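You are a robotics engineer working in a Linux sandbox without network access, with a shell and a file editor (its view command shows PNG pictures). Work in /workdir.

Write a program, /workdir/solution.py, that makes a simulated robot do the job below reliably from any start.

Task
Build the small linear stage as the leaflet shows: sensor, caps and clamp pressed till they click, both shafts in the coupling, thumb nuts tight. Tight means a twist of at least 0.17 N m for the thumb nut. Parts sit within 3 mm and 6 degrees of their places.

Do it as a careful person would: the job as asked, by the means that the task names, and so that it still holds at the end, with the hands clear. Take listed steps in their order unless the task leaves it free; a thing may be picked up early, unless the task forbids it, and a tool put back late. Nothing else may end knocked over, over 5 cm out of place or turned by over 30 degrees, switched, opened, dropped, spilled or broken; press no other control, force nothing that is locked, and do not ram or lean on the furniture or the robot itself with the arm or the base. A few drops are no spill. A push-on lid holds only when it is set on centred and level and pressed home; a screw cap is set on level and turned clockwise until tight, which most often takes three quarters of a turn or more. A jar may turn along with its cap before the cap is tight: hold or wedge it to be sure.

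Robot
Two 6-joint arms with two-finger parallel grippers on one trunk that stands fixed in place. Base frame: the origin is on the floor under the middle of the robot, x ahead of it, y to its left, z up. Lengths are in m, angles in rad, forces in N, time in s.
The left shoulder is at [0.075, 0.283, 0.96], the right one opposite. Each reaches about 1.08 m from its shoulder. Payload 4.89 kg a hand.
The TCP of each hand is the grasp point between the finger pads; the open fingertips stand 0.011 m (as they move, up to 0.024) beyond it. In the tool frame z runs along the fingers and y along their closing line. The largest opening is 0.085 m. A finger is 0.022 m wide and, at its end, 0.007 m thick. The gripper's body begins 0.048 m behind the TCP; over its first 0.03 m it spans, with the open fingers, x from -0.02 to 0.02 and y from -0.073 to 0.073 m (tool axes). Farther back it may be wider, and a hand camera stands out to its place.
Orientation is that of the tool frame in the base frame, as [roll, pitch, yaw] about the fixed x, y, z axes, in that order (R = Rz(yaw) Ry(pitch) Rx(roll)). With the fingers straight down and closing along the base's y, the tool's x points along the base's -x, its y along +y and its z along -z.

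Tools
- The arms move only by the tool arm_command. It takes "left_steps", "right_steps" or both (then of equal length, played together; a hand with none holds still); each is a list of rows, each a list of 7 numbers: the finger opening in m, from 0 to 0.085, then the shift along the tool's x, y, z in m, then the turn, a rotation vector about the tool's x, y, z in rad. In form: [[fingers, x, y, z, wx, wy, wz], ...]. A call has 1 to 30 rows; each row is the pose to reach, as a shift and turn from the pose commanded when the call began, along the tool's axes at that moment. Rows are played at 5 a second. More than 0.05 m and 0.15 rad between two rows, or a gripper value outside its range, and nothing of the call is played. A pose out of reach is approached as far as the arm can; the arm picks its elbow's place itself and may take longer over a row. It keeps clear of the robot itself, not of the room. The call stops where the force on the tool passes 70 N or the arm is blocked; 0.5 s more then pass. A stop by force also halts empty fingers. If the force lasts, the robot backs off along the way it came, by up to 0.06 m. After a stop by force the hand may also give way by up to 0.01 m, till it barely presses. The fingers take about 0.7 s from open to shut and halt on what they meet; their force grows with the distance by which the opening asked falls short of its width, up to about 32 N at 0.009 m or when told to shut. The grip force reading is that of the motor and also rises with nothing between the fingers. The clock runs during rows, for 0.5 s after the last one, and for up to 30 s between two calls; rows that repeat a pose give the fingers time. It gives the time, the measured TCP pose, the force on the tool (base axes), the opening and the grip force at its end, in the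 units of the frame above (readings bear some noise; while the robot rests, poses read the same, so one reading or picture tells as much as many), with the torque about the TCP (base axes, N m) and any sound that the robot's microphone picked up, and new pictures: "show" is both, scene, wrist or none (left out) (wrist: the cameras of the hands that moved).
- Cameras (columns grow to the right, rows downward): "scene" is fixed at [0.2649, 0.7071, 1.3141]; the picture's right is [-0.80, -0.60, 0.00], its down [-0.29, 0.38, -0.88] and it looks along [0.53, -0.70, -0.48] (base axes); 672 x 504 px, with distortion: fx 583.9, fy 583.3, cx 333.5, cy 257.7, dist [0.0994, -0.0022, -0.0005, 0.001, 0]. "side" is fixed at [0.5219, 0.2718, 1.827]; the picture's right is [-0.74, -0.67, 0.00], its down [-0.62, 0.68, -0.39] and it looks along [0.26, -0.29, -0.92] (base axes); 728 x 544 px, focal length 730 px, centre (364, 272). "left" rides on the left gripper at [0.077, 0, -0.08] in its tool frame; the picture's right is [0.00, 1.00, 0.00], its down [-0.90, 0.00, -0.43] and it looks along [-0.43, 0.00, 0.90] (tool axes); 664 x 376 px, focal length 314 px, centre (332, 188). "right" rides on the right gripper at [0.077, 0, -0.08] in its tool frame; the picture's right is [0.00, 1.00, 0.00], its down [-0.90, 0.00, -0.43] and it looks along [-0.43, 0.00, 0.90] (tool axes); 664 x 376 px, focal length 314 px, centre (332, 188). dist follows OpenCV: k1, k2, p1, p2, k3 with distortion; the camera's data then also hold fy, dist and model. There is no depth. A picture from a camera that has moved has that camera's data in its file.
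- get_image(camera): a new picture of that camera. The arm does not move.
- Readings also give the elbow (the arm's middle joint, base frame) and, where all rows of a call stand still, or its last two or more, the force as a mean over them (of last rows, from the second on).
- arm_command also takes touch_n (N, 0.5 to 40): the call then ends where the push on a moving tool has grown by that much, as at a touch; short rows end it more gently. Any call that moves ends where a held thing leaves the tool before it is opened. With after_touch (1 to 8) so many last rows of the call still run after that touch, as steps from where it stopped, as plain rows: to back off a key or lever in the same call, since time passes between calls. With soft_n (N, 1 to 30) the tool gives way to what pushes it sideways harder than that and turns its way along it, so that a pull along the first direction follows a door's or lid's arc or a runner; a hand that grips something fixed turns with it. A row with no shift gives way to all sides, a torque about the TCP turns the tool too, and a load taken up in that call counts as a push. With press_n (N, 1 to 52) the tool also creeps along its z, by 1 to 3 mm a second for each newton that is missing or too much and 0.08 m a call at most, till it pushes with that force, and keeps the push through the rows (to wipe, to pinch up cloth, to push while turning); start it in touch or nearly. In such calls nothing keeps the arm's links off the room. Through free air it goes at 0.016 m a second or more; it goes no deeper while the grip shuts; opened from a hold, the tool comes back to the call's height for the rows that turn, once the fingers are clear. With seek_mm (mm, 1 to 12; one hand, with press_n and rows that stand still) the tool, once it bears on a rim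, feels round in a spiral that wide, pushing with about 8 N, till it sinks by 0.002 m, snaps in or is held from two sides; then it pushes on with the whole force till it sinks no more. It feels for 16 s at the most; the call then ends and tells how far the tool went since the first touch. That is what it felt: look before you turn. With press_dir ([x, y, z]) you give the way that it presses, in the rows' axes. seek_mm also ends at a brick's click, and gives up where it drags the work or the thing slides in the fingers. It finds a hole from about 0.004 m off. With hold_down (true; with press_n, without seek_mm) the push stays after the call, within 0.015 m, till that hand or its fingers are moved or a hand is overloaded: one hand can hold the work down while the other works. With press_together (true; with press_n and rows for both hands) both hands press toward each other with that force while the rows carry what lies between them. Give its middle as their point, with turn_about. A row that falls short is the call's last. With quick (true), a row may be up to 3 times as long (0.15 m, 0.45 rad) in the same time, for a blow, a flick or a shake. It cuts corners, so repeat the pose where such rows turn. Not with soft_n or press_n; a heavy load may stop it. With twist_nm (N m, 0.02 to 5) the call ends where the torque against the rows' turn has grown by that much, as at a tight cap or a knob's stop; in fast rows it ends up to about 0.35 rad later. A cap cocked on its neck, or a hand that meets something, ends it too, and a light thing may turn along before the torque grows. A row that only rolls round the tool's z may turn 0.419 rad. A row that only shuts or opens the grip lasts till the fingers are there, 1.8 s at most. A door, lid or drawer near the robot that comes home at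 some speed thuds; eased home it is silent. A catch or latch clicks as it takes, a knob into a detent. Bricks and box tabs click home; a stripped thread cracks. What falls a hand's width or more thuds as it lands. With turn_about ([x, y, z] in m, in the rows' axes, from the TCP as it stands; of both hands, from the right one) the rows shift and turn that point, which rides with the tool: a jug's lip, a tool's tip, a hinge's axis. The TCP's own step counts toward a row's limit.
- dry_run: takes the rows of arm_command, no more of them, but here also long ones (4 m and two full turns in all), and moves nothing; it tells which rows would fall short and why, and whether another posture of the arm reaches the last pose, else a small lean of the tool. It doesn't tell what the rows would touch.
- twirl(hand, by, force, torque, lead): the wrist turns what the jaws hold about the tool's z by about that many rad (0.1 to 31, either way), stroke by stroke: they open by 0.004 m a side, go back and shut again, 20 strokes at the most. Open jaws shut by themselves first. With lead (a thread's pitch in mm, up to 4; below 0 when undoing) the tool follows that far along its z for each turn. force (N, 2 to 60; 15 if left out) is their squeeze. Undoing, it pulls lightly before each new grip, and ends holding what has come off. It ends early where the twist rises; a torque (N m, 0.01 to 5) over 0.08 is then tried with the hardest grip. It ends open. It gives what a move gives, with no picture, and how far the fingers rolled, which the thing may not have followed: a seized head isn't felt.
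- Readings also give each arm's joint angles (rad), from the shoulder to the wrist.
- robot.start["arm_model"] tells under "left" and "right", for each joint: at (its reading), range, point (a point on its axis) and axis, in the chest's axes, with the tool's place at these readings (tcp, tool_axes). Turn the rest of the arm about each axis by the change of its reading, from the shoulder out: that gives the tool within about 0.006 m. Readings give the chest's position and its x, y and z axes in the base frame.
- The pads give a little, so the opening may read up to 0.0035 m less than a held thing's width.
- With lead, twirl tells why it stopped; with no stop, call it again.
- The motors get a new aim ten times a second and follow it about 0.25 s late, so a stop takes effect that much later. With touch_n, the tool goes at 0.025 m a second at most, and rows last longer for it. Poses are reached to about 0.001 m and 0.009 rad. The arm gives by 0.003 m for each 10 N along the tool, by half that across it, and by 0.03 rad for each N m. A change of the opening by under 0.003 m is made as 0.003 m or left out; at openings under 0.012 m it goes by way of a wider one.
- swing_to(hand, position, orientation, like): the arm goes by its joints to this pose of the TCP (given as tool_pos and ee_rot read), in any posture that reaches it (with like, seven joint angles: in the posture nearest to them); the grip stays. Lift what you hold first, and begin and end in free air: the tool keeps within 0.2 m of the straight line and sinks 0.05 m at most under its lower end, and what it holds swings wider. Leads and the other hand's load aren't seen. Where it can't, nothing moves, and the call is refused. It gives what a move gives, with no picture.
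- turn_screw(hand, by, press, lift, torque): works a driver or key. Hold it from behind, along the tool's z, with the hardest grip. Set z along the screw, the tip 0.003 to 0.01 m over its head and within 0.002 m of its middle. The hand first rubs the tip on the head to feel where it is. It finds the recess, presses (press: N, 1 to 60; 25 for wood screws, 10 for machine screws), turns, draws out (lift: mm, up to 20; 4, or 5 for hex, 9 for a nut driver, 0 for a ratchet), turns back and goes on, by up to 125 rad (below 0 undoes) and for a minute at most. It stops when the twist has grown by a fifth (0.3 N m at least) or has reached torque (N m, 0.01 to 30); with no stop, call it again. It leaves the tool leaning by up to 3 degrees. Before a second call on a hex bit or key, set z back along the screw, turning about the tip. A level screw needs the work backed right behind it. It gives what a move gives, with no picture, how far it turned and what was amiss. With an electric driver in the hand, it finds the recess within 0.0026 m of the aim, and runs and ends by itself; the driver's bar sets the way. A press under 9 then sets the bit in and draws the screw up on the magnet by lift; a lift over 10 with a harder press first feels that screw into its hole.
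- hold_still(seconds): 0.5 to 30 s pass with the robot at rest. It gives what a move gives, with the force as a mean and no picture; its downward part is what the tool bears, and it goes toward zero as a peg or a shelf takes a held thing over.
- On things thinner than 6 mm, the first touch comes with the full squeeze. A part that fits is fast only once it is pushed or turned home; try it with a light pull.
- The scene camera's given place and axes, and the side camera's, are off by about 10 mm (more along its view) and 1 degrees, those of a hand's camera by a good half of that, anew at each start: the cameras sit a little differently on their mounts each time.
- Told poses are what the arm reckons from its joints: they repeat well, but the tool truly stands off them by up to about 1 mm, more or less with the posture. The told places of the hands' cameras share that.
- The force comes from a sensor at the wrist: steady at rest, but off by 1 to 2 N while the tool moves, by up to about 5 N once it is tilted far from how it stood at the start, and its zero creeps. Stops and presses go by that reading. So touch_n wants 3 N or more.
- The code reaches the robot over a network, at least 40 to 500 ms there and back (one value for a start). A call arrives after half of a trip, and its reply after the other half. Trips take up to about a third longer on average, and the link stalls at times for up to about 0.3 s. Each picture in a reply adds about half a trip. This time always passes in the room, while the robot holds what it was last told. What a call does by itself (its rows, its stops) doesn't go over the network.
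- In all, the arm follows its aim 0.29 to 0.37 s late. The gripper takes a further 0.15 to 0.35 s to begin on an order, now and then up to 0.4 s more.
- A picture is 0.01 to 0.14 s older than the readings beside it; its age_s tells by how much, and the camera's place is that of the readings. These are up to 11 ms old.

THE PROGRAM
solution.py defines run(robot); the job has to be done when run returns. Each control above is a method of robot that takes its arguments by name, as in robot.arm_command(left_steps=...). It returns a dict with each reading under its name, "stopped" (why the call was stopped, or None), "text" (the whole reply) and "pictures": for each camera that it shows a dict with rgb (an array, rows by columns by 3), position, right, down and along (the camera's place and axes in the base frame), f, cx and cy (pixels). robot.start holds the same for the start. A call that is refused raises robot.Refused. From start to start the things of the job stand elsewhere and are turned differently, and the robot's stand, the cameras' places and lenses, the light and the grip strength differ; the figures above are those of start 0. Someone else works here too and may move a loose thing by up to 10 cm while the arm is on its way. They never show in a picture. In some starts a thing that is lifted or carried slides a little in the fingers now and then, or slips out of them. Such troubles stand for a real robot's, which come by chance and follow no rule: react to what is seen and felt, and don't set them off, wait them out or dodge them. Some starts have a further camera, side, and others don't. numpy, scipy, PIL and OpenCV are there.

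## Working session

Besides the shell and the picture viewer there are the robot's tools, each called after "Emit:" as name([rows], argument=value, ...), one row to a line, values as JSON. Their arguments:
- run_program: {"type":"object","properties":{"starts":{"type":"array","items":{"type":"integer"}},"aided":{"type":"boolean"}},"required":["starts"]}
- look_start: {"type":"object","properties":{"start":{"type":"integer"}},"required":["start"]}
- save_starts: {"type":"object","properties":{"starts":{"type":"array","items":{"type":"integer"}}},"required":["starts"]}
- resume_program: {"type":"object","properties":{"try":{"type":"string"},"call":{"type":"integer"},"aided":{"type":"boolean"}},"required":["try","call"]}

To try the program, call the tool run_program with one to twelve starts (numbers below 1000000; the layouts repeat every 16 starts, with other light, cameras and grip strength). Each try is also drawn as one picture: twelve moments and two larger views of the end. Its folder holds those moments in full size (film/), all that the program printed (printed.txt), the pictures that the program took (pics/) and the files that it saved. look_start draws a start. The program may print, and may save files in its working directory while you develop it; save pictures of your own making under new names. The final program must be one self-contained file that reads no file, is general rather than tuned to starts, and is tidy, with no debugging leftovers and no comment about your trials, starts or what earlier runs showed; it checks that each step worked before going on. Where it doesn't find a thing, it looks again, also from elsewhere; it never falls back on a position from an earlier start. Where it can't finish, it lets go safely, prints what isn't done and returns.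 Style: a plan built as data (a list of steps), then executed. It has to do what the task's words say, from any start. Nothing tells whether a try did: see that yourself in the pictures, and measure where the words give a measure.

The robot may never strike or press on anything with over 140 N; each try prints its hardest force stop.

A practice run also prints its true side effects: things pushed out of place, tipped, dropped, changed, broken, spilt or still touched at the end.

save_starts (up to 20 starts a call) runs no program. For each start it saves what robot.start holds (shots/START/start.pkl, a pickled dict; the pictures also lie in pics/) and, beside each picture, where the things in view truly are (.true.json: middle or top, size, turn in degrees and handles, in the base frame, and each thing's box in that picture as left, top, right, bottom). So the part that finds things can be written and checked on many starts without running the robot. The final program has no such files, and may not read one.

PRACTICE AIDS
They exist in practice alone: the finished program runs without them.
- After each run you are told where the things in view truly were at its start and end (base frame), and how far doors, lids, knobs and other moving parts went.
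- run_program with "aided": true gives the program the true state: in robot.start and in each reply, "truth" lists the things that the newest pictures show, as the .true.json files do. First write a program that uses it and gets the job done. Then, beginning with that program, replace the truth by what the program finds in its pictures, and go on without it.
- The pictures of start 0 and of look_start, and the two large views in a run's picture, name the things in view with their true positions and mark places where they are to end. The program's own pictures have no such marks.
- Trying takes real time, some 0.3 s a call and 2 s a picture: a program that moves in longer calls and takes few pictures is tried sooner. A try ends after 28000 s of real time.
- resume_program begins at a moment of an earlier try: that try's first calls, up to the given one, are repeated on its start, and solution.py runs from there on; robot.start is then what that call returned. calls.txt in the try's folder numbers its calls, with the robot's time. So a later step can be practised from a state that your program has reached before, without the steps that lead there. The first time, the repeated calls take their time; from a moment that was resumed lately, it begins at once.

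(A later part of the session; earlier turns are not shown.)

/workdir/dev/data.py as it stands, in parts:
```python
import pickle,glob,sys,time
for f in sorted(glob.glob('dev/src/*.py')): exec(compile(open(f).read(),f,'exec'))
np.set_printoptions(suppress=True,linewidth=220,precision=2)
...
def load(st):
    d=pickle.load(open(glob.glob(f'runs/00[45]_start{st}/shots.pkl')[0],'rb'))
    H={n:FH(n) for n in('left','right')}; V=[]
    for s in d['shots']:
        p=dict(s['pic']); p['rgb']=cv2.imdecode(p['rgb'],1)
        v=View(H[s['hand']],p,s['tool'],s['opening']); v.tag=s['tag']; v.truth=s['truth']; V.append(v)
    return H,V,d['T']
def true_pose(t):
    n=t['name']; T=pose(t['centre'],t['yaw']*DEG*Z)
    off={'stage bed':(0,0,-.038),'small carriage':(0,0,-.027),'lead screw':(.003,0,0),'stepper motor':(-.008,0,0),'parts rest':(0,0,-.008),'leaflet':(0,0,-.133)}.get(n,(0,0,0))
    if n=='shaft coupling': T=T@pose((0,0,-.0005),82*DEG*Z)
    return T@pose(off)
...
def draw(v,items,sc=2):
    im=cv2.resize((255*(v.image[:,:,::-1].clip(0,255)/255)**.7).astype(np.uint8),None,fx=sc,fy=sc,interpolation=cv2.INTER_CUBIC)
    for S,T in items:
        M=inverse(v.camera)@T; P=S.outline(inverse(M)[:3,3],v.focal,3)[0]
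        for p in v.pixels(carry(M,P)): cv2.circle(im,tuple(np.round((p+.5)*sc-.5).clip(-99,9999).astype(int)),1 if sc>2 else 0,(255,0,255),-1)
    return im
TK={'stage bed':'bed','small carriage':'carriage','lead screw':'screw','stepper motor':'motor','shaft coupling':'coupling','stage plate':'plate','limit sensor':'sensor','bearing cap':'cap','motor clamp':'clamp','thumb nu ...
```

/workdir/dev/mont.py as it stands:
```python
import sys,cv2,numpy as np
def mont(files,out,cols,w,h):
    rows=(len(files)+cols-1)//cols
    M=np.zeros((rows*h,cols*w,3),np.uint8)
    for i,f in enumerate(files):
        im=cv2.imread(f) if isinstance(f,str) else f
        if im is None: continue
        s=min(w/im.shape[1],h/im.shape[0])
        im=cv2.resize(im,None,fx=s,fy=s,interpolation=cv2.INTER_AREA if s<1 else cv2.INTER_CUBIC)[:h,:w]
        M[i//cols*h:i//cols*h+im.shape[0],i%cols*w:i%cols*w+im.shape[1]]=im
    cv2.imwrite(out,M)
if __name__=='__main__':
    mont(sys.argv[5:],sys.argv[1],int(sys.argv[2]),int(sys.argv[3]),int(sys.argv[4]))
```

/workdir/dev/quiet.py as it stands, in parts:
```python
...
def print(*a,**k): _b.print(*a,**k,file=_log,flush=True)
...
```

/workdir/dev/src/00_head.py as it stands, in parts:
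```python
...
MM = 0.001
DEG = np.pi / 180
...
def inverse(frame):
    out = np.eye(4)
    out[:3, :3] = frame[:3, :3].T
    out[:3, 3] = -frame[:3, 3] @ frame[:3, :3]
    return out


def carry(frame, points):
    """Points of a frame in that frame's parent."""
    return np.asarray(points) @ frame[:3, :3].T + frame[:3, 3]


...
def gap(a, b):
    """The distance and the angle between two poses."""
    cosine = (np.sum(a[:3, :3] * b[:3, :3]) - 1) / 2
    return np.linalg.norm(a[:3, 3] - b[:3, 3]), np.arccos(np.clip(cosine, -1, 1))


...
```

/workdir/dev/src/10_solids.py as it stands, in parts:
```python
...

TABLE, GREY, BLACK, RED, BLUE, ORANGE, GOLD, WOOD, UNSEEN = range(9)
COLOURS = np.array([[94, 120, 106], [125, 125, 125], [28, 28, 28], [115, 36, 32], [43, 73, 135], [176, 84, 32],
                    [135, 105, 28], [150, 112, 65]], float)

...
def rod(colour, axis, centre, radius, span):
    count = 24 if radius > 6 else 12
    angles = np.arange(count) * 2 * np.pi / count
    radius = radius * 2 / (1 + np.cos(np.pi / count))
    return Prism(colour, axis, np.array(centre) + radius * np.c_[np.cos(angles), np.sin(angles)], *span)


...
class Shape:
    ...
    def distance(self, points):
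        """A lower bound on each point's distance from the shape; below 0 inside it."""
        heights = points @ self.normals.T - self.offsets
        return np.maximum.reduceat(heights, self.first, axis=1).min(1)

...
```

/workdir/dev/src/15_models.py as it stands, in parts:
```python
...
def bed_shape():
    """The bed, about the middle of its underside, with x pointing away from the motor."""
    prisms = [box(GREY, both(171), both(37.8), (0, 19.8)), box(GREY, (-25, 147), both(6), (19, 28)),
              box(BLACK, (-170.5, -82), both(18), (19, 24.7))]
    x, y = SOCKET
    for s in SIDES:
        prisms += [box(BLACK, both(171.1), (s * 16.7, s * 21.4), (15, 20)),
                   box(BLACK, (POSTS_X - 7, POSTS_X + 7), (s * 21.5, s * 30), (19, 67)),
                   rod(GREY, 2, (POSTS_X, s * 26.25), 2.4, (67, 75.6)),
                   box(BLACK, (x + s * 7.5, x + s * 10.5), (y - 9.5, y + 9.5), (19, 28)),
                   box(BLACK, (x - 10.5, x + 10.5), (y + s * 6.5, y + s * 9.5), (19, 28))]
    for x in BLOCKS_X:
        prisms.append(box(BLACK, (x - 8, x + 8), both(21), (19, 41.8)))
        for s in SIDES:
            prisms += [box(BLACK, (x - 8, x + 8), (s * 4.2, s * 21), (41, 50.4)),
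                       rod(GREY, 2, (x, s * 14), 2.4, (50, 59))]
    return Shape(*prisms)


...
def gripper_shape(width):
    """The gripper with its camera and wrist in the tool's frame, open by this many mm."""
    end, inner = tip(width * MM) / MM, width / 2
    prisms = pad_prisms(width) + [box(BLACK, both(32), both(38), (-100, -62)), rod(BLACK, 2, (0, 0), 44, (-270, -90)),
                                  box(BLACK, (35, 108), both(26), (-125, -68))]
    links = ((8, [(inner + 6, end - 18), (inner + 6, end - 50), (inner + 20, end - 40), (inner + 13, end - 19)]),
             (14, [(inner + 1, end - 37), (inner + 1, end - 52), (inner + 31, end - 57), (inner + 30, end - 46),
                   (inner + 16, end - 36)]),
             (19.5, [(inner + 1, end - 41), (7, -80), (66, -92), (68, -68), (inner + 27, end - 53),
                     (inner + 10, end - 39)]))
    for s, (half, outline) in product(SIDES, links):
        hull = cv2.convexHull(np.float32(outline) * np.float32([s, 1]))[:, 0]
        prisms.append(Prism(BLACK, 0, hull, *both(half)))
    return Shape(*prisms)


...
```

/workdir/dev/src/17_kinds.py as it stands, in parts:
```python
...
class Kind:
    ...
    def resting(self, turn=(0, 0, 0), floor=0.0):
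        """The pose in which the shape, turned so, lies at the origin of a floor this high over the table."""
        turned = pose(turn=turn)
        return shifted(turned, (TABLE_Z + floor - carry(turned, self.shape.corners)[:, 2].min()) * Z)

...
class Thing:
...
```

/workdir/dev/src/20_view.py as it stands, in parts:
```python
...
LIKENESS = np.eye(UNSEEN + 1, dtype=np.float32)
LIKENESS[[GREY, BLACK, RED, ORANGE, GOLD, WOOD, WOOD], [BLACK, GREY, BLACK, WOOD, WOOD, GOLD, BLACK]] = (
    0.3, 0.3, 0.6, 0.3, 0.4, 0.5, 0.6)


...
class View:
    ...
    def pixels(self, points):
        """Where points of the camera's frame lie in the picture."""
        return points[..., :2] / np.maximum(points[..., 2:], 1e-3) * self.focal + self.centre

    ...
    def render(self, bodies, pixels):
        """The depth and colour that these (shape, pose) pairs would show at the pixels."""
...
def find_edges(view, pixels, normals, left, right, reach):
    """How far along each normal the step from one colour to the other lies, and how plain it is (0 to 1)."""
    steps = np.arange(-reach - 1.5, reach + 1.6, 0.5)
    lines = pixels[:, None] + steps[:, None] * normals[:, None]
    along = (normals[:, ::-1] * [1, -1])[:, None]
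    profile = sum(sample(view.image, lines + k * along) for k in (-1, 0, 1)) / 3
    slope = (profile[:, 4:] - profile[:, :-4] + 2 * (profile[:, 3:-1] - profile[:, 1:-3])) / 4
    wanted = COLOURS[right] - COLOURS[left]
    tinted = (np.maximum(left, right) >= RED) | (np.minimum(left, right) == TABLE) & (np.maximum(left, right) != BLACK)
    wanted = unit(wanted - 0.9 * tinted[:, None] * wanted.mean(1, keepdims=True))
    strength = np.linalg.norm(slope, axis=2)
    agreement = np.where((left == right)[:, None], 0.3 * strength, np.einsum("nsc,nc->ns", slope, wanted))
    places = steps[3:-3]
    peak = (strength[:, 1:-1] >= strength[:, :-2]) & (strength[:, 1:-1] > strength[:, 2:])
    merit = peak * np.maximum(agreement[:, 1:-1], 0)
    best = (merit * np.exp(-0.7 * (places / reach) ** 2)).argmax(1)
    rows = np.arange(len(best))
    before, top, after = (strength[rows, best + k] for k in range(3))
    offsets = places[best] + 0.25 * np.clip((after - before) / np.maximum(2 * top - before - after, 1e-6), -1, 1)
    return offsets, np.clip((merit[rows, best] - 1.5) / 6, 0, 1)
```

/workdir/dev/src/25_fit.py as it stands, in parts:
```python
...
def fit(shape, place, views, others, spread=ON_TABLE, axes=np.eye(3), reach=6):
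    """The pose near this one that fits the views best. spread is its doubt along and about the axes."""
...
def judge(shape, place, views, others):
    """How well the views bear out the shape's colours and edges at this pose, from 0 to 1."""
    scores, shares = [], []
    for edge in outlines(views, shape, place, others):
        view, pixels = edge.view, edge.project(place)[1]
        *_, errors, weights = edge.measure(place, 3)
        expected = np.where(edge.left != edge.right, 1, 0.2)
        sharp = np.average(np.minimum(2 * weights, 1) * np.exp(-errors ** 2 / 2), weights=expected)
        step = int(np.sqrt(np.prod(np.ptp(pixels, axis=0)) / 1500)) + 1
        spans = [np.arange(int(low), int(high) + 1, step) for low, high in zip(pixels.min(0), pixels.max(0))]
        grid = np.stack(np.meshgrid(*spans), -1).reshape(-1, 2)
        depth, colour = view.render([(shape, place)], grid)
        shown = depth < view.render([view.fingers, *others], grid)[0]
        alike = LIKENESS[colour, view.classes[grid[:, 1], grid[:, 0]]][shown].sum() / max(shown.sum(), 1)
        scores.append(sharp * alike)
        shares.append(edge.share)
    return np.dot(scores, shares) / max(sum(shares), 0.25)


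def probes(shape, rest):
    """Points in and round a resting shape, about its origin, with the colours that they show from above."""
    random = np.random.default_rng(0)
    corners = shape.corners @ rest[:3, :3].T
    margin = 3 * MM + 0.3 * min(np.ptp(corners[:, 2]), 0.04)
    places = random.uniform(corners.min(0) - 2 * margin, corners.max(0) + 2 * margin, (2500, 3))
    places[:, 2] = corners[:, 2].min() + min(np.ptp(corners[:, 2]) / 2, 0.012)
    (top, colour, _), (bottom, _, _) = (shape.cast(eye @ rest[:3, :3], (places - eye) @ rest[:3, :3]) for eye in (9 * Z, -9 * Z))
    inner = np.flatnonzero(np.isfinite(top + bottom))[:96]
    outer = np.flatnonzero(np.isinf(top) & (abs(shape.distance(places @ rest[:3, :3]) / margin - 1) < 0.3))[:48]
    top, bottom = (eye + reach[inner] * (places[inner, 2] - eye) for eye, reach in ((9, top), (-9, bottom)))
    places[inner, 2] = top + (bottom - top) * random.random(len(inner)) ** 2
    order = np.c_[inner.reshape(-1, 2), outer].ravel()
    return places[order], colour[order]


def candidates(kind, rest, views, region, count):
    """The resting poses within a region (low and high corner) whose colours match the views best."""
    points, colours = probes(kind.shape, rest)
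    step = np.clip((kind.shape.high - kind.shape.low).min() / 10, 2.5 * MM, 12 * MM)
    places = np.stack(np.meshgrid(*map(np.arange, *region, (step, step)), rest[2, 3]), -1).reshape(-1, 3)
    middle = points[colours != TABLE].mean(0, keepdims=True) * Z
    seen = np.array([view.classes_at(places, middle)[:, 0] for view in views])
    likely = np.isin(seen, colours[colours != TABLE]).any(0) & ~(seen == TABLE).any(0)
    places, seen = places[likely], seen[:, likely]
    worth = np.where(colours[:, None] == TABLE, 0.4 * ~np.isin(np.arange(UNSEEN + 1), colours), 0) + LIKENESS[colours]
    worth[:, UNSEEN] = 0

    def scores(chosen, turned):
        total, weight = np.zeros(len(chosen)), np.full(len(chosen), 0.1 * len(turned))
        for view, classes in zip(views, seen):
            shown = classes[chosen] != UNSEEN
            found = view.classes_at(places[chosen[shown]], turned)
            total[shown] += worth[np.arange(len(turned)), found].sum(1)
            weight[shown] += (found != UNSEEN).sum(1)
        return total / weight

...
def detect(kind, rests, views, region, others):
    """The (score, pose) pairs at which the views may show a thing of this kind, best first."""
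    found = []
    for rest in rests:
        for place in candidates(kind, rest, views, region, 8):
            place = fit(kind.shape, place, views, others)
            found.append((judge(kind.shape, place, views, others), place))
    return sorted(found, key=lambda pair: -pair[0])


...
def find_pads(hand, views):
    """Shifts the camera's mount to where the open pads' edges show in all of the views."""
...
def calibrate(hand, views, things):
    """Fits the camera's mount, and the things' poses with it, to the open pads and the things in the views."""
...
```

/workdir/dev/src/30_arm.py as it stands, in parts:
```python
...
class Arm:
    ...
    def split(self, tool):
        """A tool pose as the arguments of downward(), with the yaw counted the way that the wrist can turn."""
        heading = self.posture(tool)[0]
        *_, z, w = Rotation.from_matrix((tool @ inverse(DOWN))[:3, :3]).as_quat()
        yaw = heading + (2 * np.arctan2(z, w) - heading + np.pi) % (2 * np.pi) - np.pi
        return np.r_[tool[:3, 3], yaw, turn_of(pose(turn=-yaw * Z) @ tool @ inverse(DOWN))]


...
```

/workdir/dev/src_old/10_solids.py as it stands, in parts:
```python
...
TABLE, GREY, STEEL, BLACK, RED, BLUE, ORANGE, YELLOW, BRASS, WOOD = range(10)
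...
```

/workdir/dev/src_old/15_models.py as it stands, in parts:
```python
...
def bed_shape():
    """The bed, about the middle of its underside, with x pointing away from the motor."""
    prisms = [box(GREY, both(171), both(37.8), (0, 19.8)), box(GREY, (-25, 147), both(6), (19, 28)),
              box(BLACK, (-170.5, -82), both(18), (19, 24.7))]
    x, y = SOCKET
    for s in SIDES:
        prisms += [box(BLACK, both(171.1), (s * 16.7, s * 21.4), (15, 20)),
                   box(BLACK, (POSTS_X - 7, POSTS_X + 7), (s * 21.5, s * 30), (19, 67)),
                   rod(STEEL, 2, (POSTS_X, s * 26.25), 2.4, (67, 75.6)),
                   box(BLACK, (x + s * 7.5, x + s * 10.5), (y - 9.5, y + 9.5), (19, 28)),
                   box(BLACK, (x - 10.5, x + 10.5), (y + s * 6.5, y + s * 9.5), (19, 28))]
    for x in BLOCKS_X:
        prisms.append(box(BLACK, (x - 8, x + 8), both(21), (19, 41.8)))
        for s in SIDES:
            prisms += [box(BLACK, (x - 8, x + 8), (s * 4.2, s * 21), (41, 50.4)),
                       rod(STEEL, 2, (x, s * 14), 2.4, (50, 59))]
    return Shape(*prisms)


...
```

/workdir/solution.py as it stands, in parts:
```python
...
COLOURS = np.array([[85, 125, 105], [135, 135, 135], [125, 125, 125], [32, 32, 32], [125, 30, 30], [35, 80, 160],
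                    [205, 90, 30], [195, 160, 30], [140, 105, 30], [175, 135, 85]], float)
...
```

View /workdir/dev/m1.png

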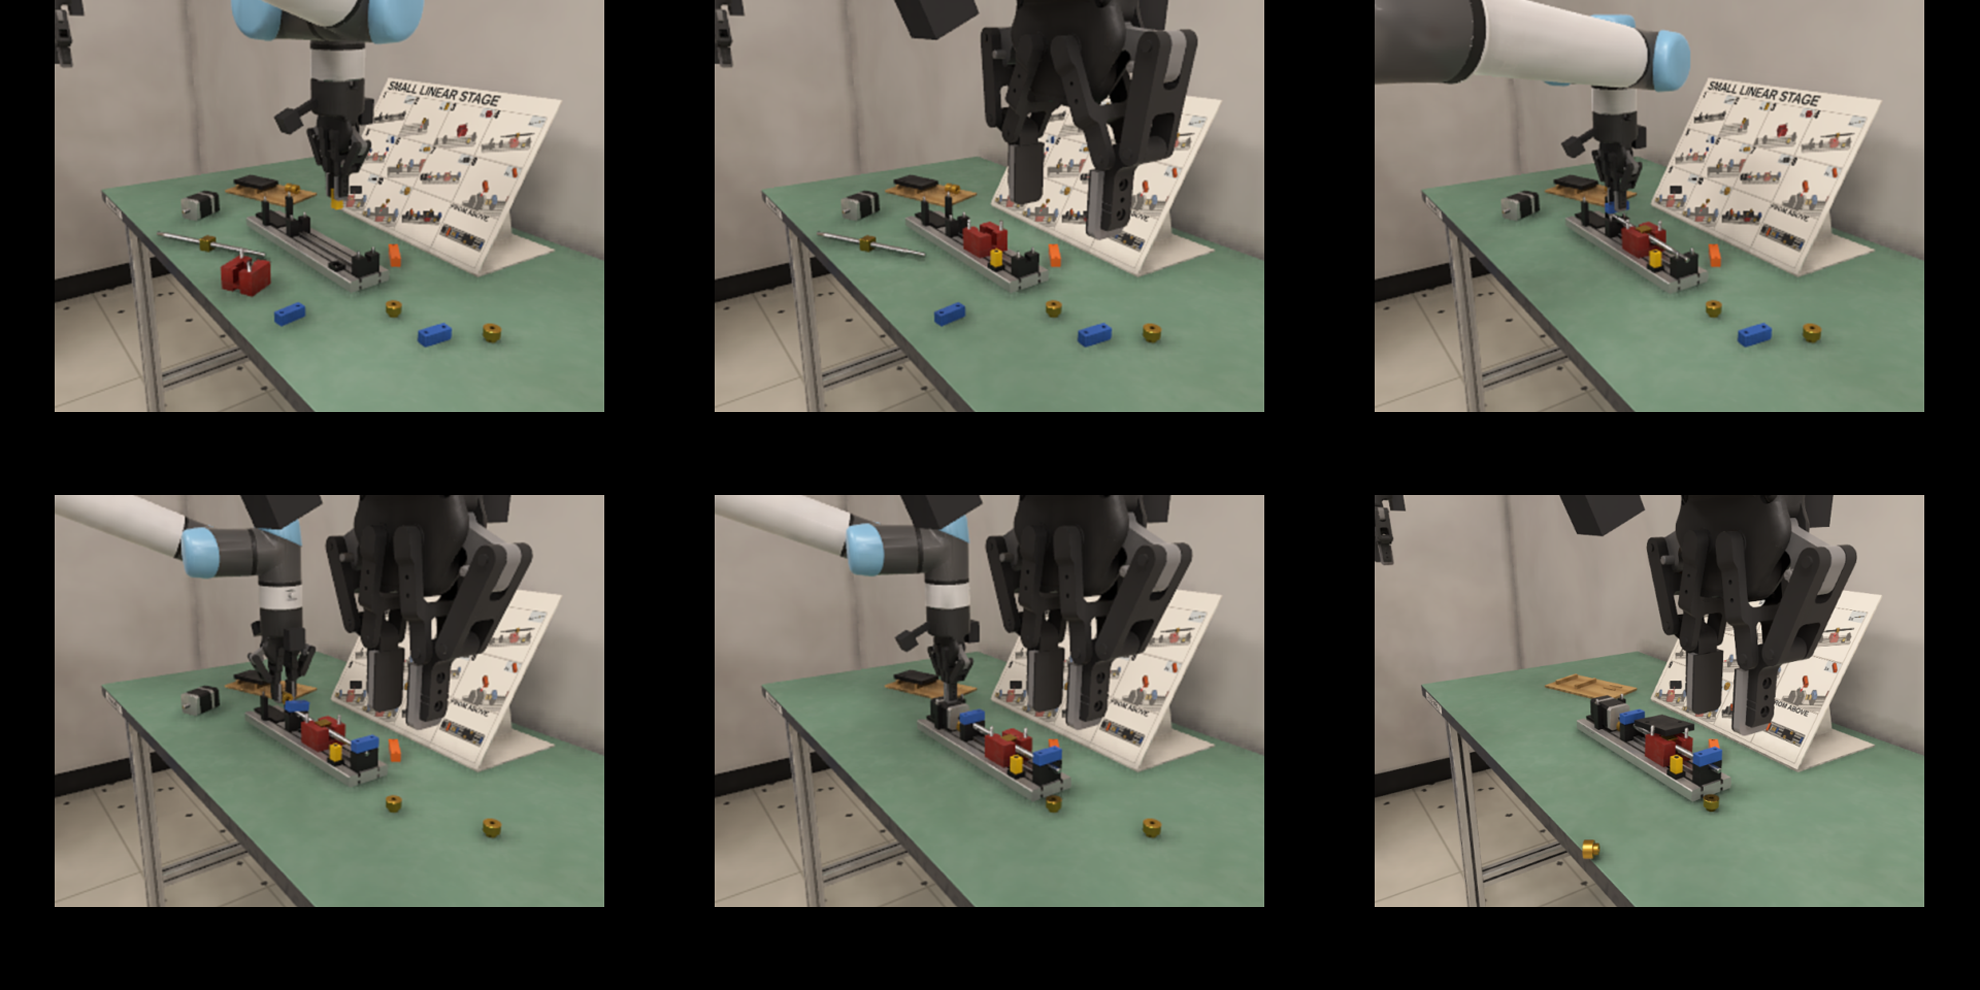

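```bash
cd /workdir && python3 - <<'EOF'
def sub(f,*pairs):
    s=open('dev/src/'+f).read()
    for a,b in pairs:
        assert a in s,a
        s=s.replace(a,b)
    open('dev/src/'+f,'w').write(s)
sub('10_solids.py',("GOLD, WOOD, UNSEEN = range(9)","GOLD, WOOD, STEEL, UNSEEN = range(10)"),("[150, 112, 65]]","[150, 112, 65], [110, 110, 110]]"))
sub('15_models.py',("rod(GREY,","rod(STEEL,"))
sub('20_view.py',("""LIKENESS[[GREY, BLACK, RED, ORANGE, GOLD, WOOD, WOOD], [BLACK, GREY, BLACK, WOOD, WOOD, GOLD, BLACK]] = (
    0.3, 0.3, 0.6, 0.3, 0.4, 0.5, 0.6)
""","""LIKENESS[[GREY, BLACK, RED, ORANGE, GOLD], [BLACK, GREY, BLACK, WOOD, WOOD]] = 0.3, 0.3, 0.6, 0.3, 0.4
LIKENESS[[WOOD, WOOD, STEEL, STEEL, STEEL], [GOLD, BLACK, GREY, BLACK, TABLE]] = 0.5, 0.6, 1, 1, 0.5
"""),
("""    agreement = np.where((left == right)[:, None], 0.3 * strength, np.einsum("nsc,nc->ns", slope, wanted))
""","""    either_way = (left == right) | (np.maximum(left, right) == STEEL)
    agreement = np.maximum(np.einsum("nsc,nc->ns", slope, wanted), 0.3 * strength * either_way[:, None])
"""))
sub('25_fit.py',("(2500, 3)","(6000, 3)"),
("""    likely = np.isin(seen, colours[colours != TABLE]).any(0) & ~(seen == TABLE).any(0)
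""","""    central = colours[np.argsort(np.linalg.norm(points[:, :2], axis=1) + (colours == TABLE))[:12]]
    likely = np.isin(seen, np.bincount(central).argmax()).any(0) & ~(seen == TABLE).any(0)
""".replace("np.bincount(central).argmax()","central")),
("np.exp(-errors ** 2 / 2), weights=expected)","np.exp(-(errors / play) ** 2 / 2), weights=expected)"),
("""        expected = np.where(edge.left != edge.right, 1, 0.2)
""","""        expected = np.where(edge.left != edge.right, 1, 0.2)
        play = np.where(np.maximum(edge.left, edge.right) == STEEL, 2, 1)
"""))
EOF
cat > dev/ed.py <<'EOF'
def sub(f,*pairs):
    s=open('/workdir/dev/src/'+f).read()
    for a,b in pairs:
        assert a in s,a
        s=s.replace(a,b)
    open('/workdir/dev/src/'+f,'w').write(s)
EOF
python3 dev/e1.py 16 18
```

```text
16 left [ 0.14 -0.13  0.03] [-1.76 -0.32 -0.7 ] 0.4
16 right [-0.25 -0.31  0.37] [0.15 0.03 1.27] 0.8
   bed 2.8 0.69(1,0) 0.38(487,178) 0.37(1,180) 0.36(411,178) 0.33(437,178) 0.33(331,178) 0.31(345,178) 0.28(70,180)
   leaflet 1.1 0.73(3,1) 0.38(28,180) 0.34(55,179) 0.19(715,95) 0.13(151,83) 0.12(217,125) 0.09(85,6) 0.01(683,130)
   rest 0.9 0.70(2,0) 0.21(5,6) 0.16(57,90) 0.10(23,17) 0.03(60,51) 0.03(68,36)
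   carriage 0.3 0.76(1,1) 0.36(5,12) 0.14(13,43)
   motor 1.5 0.75(0,1) 0.42(16,180) 0.20(233,150) 0.19(244,77) 0.18(234,106) 0.18(9,180) 0.16(231,150) 0.15(243,111)
   plate 0.9 0.85(2,0) 0.33(269,29) 0.27(268,13) 0.25(5,19) 0.21(283,70) 0.14(461,37) 0.09(457,14)
   screw 1.2 0.72(283,168) 0.70(333,103) 0.63(263,155) 0.62(1,0) 0.56(1,180) 0.40(260,177) 0.06(467,131) 0.05(465,92)
   clamp 0.4 0.70(0,0) 0.21(16,0) 0.18(1,23) 0.12(11,29) 0.06(21,40) 0.03(22,86)
   cap 0.5 0.84(1,0) 0.84(1,0) 0.79(0,1) 0.18(3,32) 0.11(9,50) 0.10(9,49) 0.08(14,87) 0.07(13,87)
   coupling 0.5 0.58(1,1) 0.29(288,54) 0.18(293,54) 0.18(6,90) 0.18(700,11) 0.18(757,17) 0.17(694,4) 0.11(552,6)
   nut 0.2 0.78(1,6) 0.76(1,7) 0.29(248,6) 0.23(467,6)
   sensor 0.2 0.18(275,55) 0.16(275,87)
16 left [ 0.11 -0.01 -0.02] [-0.6   0.32  0.16] 0.5
16 right [-0.37 -0.36  0.39] [-0.48  0.45 -0.26] 0.9
18 left [-0.21  0.08  0.07] [-0.14  0.89 -0.56] 0.3
18 right [-0.    0.04  0.59] [ 1.2   0.3  -0.72] 0.7
   bed 3.3 0.74(1,0) 0.38(1,180) 0.32(50,180) 0.30(43,0) 0.28(117,180) 0.21(165,175) 0.12(631,88) 0.10(635,89)
   leaflet 1.1 0.42(837,178) 0.34(17,0) 0.24(22,180) 0.17(671,93) 0.12(246,126) 0.05(55,11) 0.04(739,137) 0.01(678,127)
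   rest 1.1 0.65(1,0) 0.28(56,90) 0.10(41,90) 0.07(15,19) 0.06(13,29) 0.03(69,38) 0.02(55,51)
   carriage 0.3 0.83(1,0) 0.32(4,90) 0.10(19,52)
   motor 1.4 0.64(1,1) 0.35(15,179) 0.19(203,89) 0.17(236,86) 0.17(4,24) 0.17(207,51) 0.16(218,35) 0.14(247,107)
   plate 0.9 0.86(1,0) 0.31(262,9) 0.23(277,86) 0.18(246,60) 0.18(3,36) 0.18(278,40) 0.17(257,54)
   screw 1.5 0.60(2,0) 0.55(1,179) 0.36(217,11) 0.20(451,154) 0.19(449,171) 0.12(313,57) 0.12(277,107) 0.10(277,175)
   clamp 0.4 0.81(1,0) 0.33(10,0) 0.33(15,0) 0.17(0,23) 0.07(17,29) 0.05(27,41)
   cap 0.4 0.87(1,0) 0.86(1,0) 0.86(1,0) 0.34(5,21) 0.14(10,46) 0.11(19,59)
   coupling 0.5 0.61(1,1) 0.61(1,1) 0.27(326,83) 0.20(330,33) 0.17(488,9) 0.15(541,54) 0.14(490,26) 0.12(554,14)
   nut 0.2 0.75(1,6) 0.44(160,3) 0.33(159,4)
   sensor 0.3 0.17(287,37) 0.16(286,48)
18 left [-0.13  0.09  0.07] [0.02 0.66 0.52] 0.9
18 right [-0.04 -0.11  0.64] [-0.44  0.66 -0.57] 1.3
```

View /workdir/dev/m1.png

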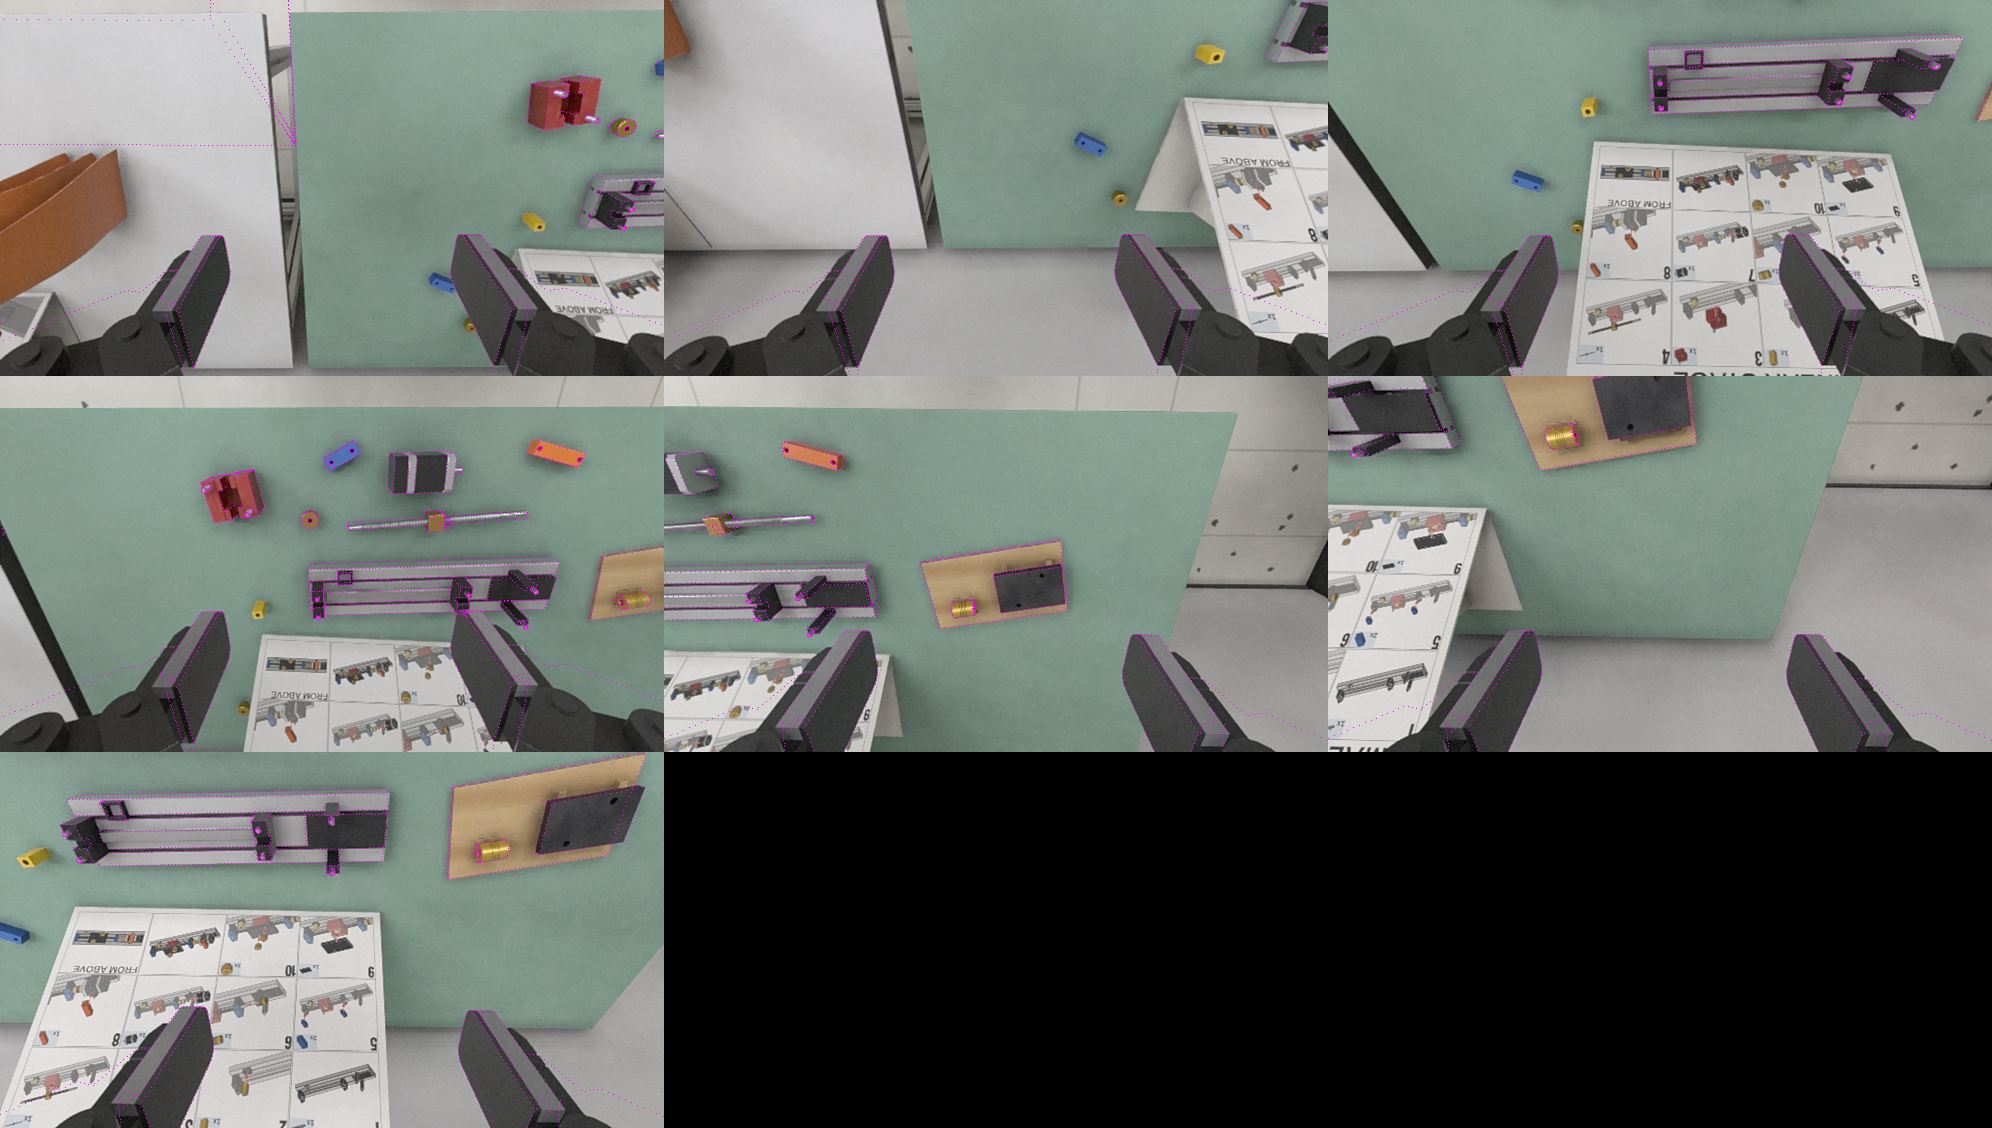

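```bash
cd /workdir && python3 - <<'EOF'
exec(open('dev/ed.py').read())
s=open('dev/src/10_solids.py').read()
s+='''def touches(first, second, margin):
    """Whether two (shape, pose) pairs come closer than the margin."""
    if gap(first[1], second[1])[0] > first[0].radius + second[0].radius + margin:
        return False
    for (shape, place), (other, other_place) in ((first, second), (second, first)):
        points = carry(inverse(place) @ other_place, other.cloud)
        points = points[np.all((points > shape.low - margin) & (points < shape.high + margin), axis=1)]
        if len(points) and shape.distance(points).min() < margin:
            return True
    return False


'''
open('dev/src/10_solids.py','w').write(s)
sub('15_models.py',("""             (19.5, [(inner + 1, end - 41), (7, -80), (66, -92), (68, -68), (inner + 27, end - 53),
                     (inner + 10, end - 39)]))""","""             (14, [(inner + 18, end - 52), (20, -90), (66, -92), (68, -68), (inner + 30, end - 48)]),
             (19.5, [(inner + 1, end - 41), (6, -77), (17, -83), (inner + 13, end - 47), (inner + 9, end - 39)]))"""))
sub('25_fit.py',("""    central = colours[np.argsort(np.linalg.norm(points[:, :2], axis=1) + (colours == TABLE))[:12]]
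""","""    distances = np.linalg.norm(points[:, :2], axis=1) + (colours == TABLE)
    central = colours[distances < max(np.sort(distances)[6], 9 * MM)]
"""),
("""    places, seen = places[likely], seen[:, likely]
""","""    places, seen = places[likely], seen[:, likely]
    for view, classes in zip(views, seen):
        ahead = carry(inverse(view.camera), places + middle)
        classes[view.render(others, view.pixels(ahead))[0] < ahead[:, 2]] = UNSEEN
"""),
("def candidates(kind, rest, views, region, count):","def candidates(kind, rest, views, region, others, count):"),
("""        for place in candidates(kind, rest, views, region, 8):
            place = fit(kind.shape, place, views, others)
            found.append((judge(kind.shape, place, views, others), place))
""","""        for place in candidates(kind, rest, views, region, others, 8):
            if kind.shape.radius > 0.1:
                place = fit(kind.shape, place, views, others, reach=14)
            place = fit(kind.shape, place, views, others)
            if not any(touches((kind.shape, place), other, -2.5 * MM) for other in others):
                found.append((judge(kind.shape, place, views, others), place))
"""))
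EOF
cat > dev/e1.py <<'EOF'
exec(open('dev/data.py').read())
M=pickle.load(open('dev/mounts.pkl','rb'))
REG=((.55,-.8),(1.2,.6))
for st in map(int,sys.argv[1:]):
    H,V,T=load(st); S=[v for v in V if v.tag=='survey']; t0=time.time(); o=f'{st} '
    for n,h in H.items():
        vs=[v for v in S if v.hand is h]; find_pads(h,vs); calibrate(h,vs,[])
    things=[]
    for k in KINDS.values():
        tr={tuple(t['centre']):true_pose(t) for v in V for t in v.truth if TK[t['name']]==k.name}
        for rep in range(2 if k.name in('cap','nut') else 1):
            f=detect(k,[k.resting(floor=k.floor)],S,REG,[(t.kind.shape,t.place) for t in things])
            g=[min(k.gap(p,q) for q in tr.values()) for s,p in f]; ok=[a<.008 and b<10*DEG for a,b in g]
            a=max([s for (s,p),x in zip(f,ok) if x],default=0); b=max([s for (s,p),x in zip(f,ok) if not x],default=0)
            o+=f'{k.name[:4]} {a*100:.0f}/{b*100:.0f}'+(f'!!({g[0][0]*1000:.0f},{g[0][1]/DEG:.0f}) ' if b>a else ' ')
            if f: things.append(Thing(k,f[0][1]))
    for n,h in H.items():
        vs=[v for v in S if v.hand is h]; calibrate(h,vs,[t for t in things if t.kind.name not in('leaflet',)]); d=inverse(M[st,n])@h.mount; o+=f' {np.round(d[:3,3]*1000,1)}'
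    print(o,round(time.time()-t0),flush=True)
    pickle.dump(({n:h.mount for n,h in H.items()},[(t.kind.name,t.place) for t in things]),open(f'/tmp/det{st}.pkl','wb'))
    mont([draw(v,[(t.kind.shape,t.place) for t in things]+[v.fingers],1) for v in S],f'/tmp/det{st}.png',3,664,376)
EOF
export OMP_NUM_THREADS=1 OPENBLAS_NUM_THREADS=1; python3 dev/e1.py 16 17 18 19 20 21 22 23 & python3 dev/e1.py 24 25 26 27 28 29 30 31; wait
```

```text
24 bed 77/40 leaf 0/70!!(745,90) rest 75/22 carr 83/17 moto 84/50 plat 86/31 scre 59/56 clam 89/30 cap 88/33 cap 88/33 coup 66/23 nut 78/25 nut 78/25 sens 83/65  [-0.1  0.1  0. ] [-0.4  0.2  0.2] 16
16 bed 69/39 leaf 74/55 rest 70/21 carr 76/36 moto 75/42 plat 85/33 scre 62/56 clam 70/21 cap 84/18 cap 79/18 coup 58/19 nut 78/29 nut 76/29 sens 81/0  [ 0.1  0.  -0. ] [-0.3 -0.4  0.4] 17
25 bed 74/38 leaf 81/55 rest 69/32 carr 82/21 moto 74/45 plat 80/27 scre 57/54 clam 83/35 cap 88/32 cap 82/32 coup 61/15 nut 80/33 nut 79/33 sens 83/74  [ 0.8 -0.1 -0.2] [-0.3 -0.4 -0. ] 16
17 bed 68/36 leaf 75/56 rest 70/21 carr 79/29 moto 76/48 plat 84/29 scre 58/50 clam 75/26 cap 88/0 cap 85/14 coup 50/26 nut 81/35 nut 75/35 sens 0/76!!(1,85)  [ 0.3 -0.5  0.1] [ 0.1 -0.2 -0. ] 16
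26 bed 0/19!!(332,180) leaf 81/63 rest 73/41 carr 79/19 moto 86/48 plat 85/30 scre 65/57 clam 80/40 cap 87/14 cap 87/14 coup 64/21 nut 82/37 nut 82/37 sens 86/78  [-0.1 -0.1  0.1] [ 0.2 -0.3 -0.3] 15
18 bed 74/38 leaf 48/42 rest 66/28 carr 83/32 moto 64/35 plat 86/34 scre 59/54 clam 81/33 cap 87/34 cap 86/15 coup 61/17 nut 78/33 nut 75/33 sens 79/72  [-0.1  0.1  0.1] [-0.  -0.1  0.6] 15
27 bed 57/44 leaf 68/52 rest 56/26 carr 79/25 moto 62/38 plat 71/36 scre 58/58 clam 62/23 cap 84/34 cap 84/34 coup 53/13 nut 69/26 nut 62/26 sens 71/0  [ 0.  -3.4  0.9] [-0.  -0.8  0.7] 16
19 bed 73/38 leaf 82/75 rest 65/20 carr 64/33 moto 72/39 plat 80/31 scre 64/59 clam 77/24 cap 82/13 cap 80/7 coup 48/32 nut 71/23 nut 63/23 sens 73/0  [ 0.1 -0.5 -0.3] [0.  0.3 0. ] 15
20 bed 78/42 leaf 77/59 rest 74/23 carr 79/37 moto 78/49 plat 87/28 scre 64/59 clam 88/29 cap 89/23 cap 88/30 coup 66/27 nut 80/28 nut 79/28 sens 84/74  [-0.2  0.3 -0. ] [-0.2 -0.3  0.4] 15
28 bed 68/33 leaf 77/58 rest 64/23 carr 80/33 moto 71/32 plat 83/27 scre 54/51 clam 70/21 cap 83/9 cap 78/11 coup 56/17 nut 76/31 nut 73/31 sens 59/53  [-0.4 -0.1  0.4] [ 0.  -0.8  0.9] 16
21 bed 75/39 leaf 83/72 rest 68/25 carr 74/20 moto 78/44 plat 83/29 scre 62/55 clam 77/28 cap 87/33 cap 83/33 coup 61/17 nut 75/31 nut 73/31 sens 80/68  [-0.3  0.1 -0.4] [-0.1 -0.3  0.2] 15
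29 bed 65/34 leaf 72/70 rest 64/29 carr 77/24 moto 72/49 plat 82/29 scre 59/51 clam 66/23 cap 76/28 cap 71/13 coup 57/15 nut 78/27 nut 68/27 sens 82/63  [-0.2  0.1 -1. ] [-0.1 -0.5  0.3] 15
22 bed 70/35 leaf 84/44 rest 68/22 carr 78/25 moto 75/47 plat 85/27 scre 48/52!!(2,178) clam 74/20 cap 83/29 cap 81/9 coup 58/20 nut 69/35 nut 63/35 sens 74/66  [ 0.4 -0.1 -0.1] [ 0.1 -0.8  0.3] 15
30 bed 71/40 leaf 80/55 rest 62/11 carr 75/22 moto 68/39 plat 79/41 scre 58/50 clam 81/18 cap 77/24 cap 77/24 coup 58/18 nut 72/36 nut 69/36 sens 79/72  [ 0.3  0.1 -0.3] [ 0.6 -0.3  0.1] 15
23 bed 72/37 leaf 76/68 rest 68/30 carr 85/25 moto 77/44 plat 76/23 scre 65/57 clam 80/29 cap 87/33 cap 86/33 coup 0/21!!(265,42) nut 79/0 nut 79/24 sens 0/0  [-0.2  0.5  0.1] [-0.2 -0.2  0.7] 16
31 bed 69/38 leaf 76/56 rest 69/38 carr 87/28 moto 86/51 plat 87/29 scre 68/62 clam 84/31 cap 90/13 cap 81/13 coup 59/21 nut 73/24 nut 73/24 sens 76/69  [ 0.3 -0.2 -0.7] [-0.1 -0.9  0.6] 16
```

```bash
cd /workdir && cat > dev/v4.py <<'EOF'
exec(open('dev/data.py').read())
ims=[]
for a in sys.argv[1:]:
    st,i=map(int,a.split(':'))
    H,V,T=load(st); ms,th=pickle.load(open(f'/tmp/det{st}.pkl','rb'))
    for n in H: H[n].mount=ms[n]
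    v=[v for v in V if v.tag=='survey'][i]
    ims+=[draw(v,[(KINDS[k].shape,p) for k,p in th],1),np.r_[COLOURS,[[255,0,255]]].astype(np.uint8)[v.open_classes][:,:,::-1]]
mont(ims,'dev/m1.png',2,664,376)
EOF
python3 dev/v4.py 26:3 23:3 23:6
```

```text
(no output)
```

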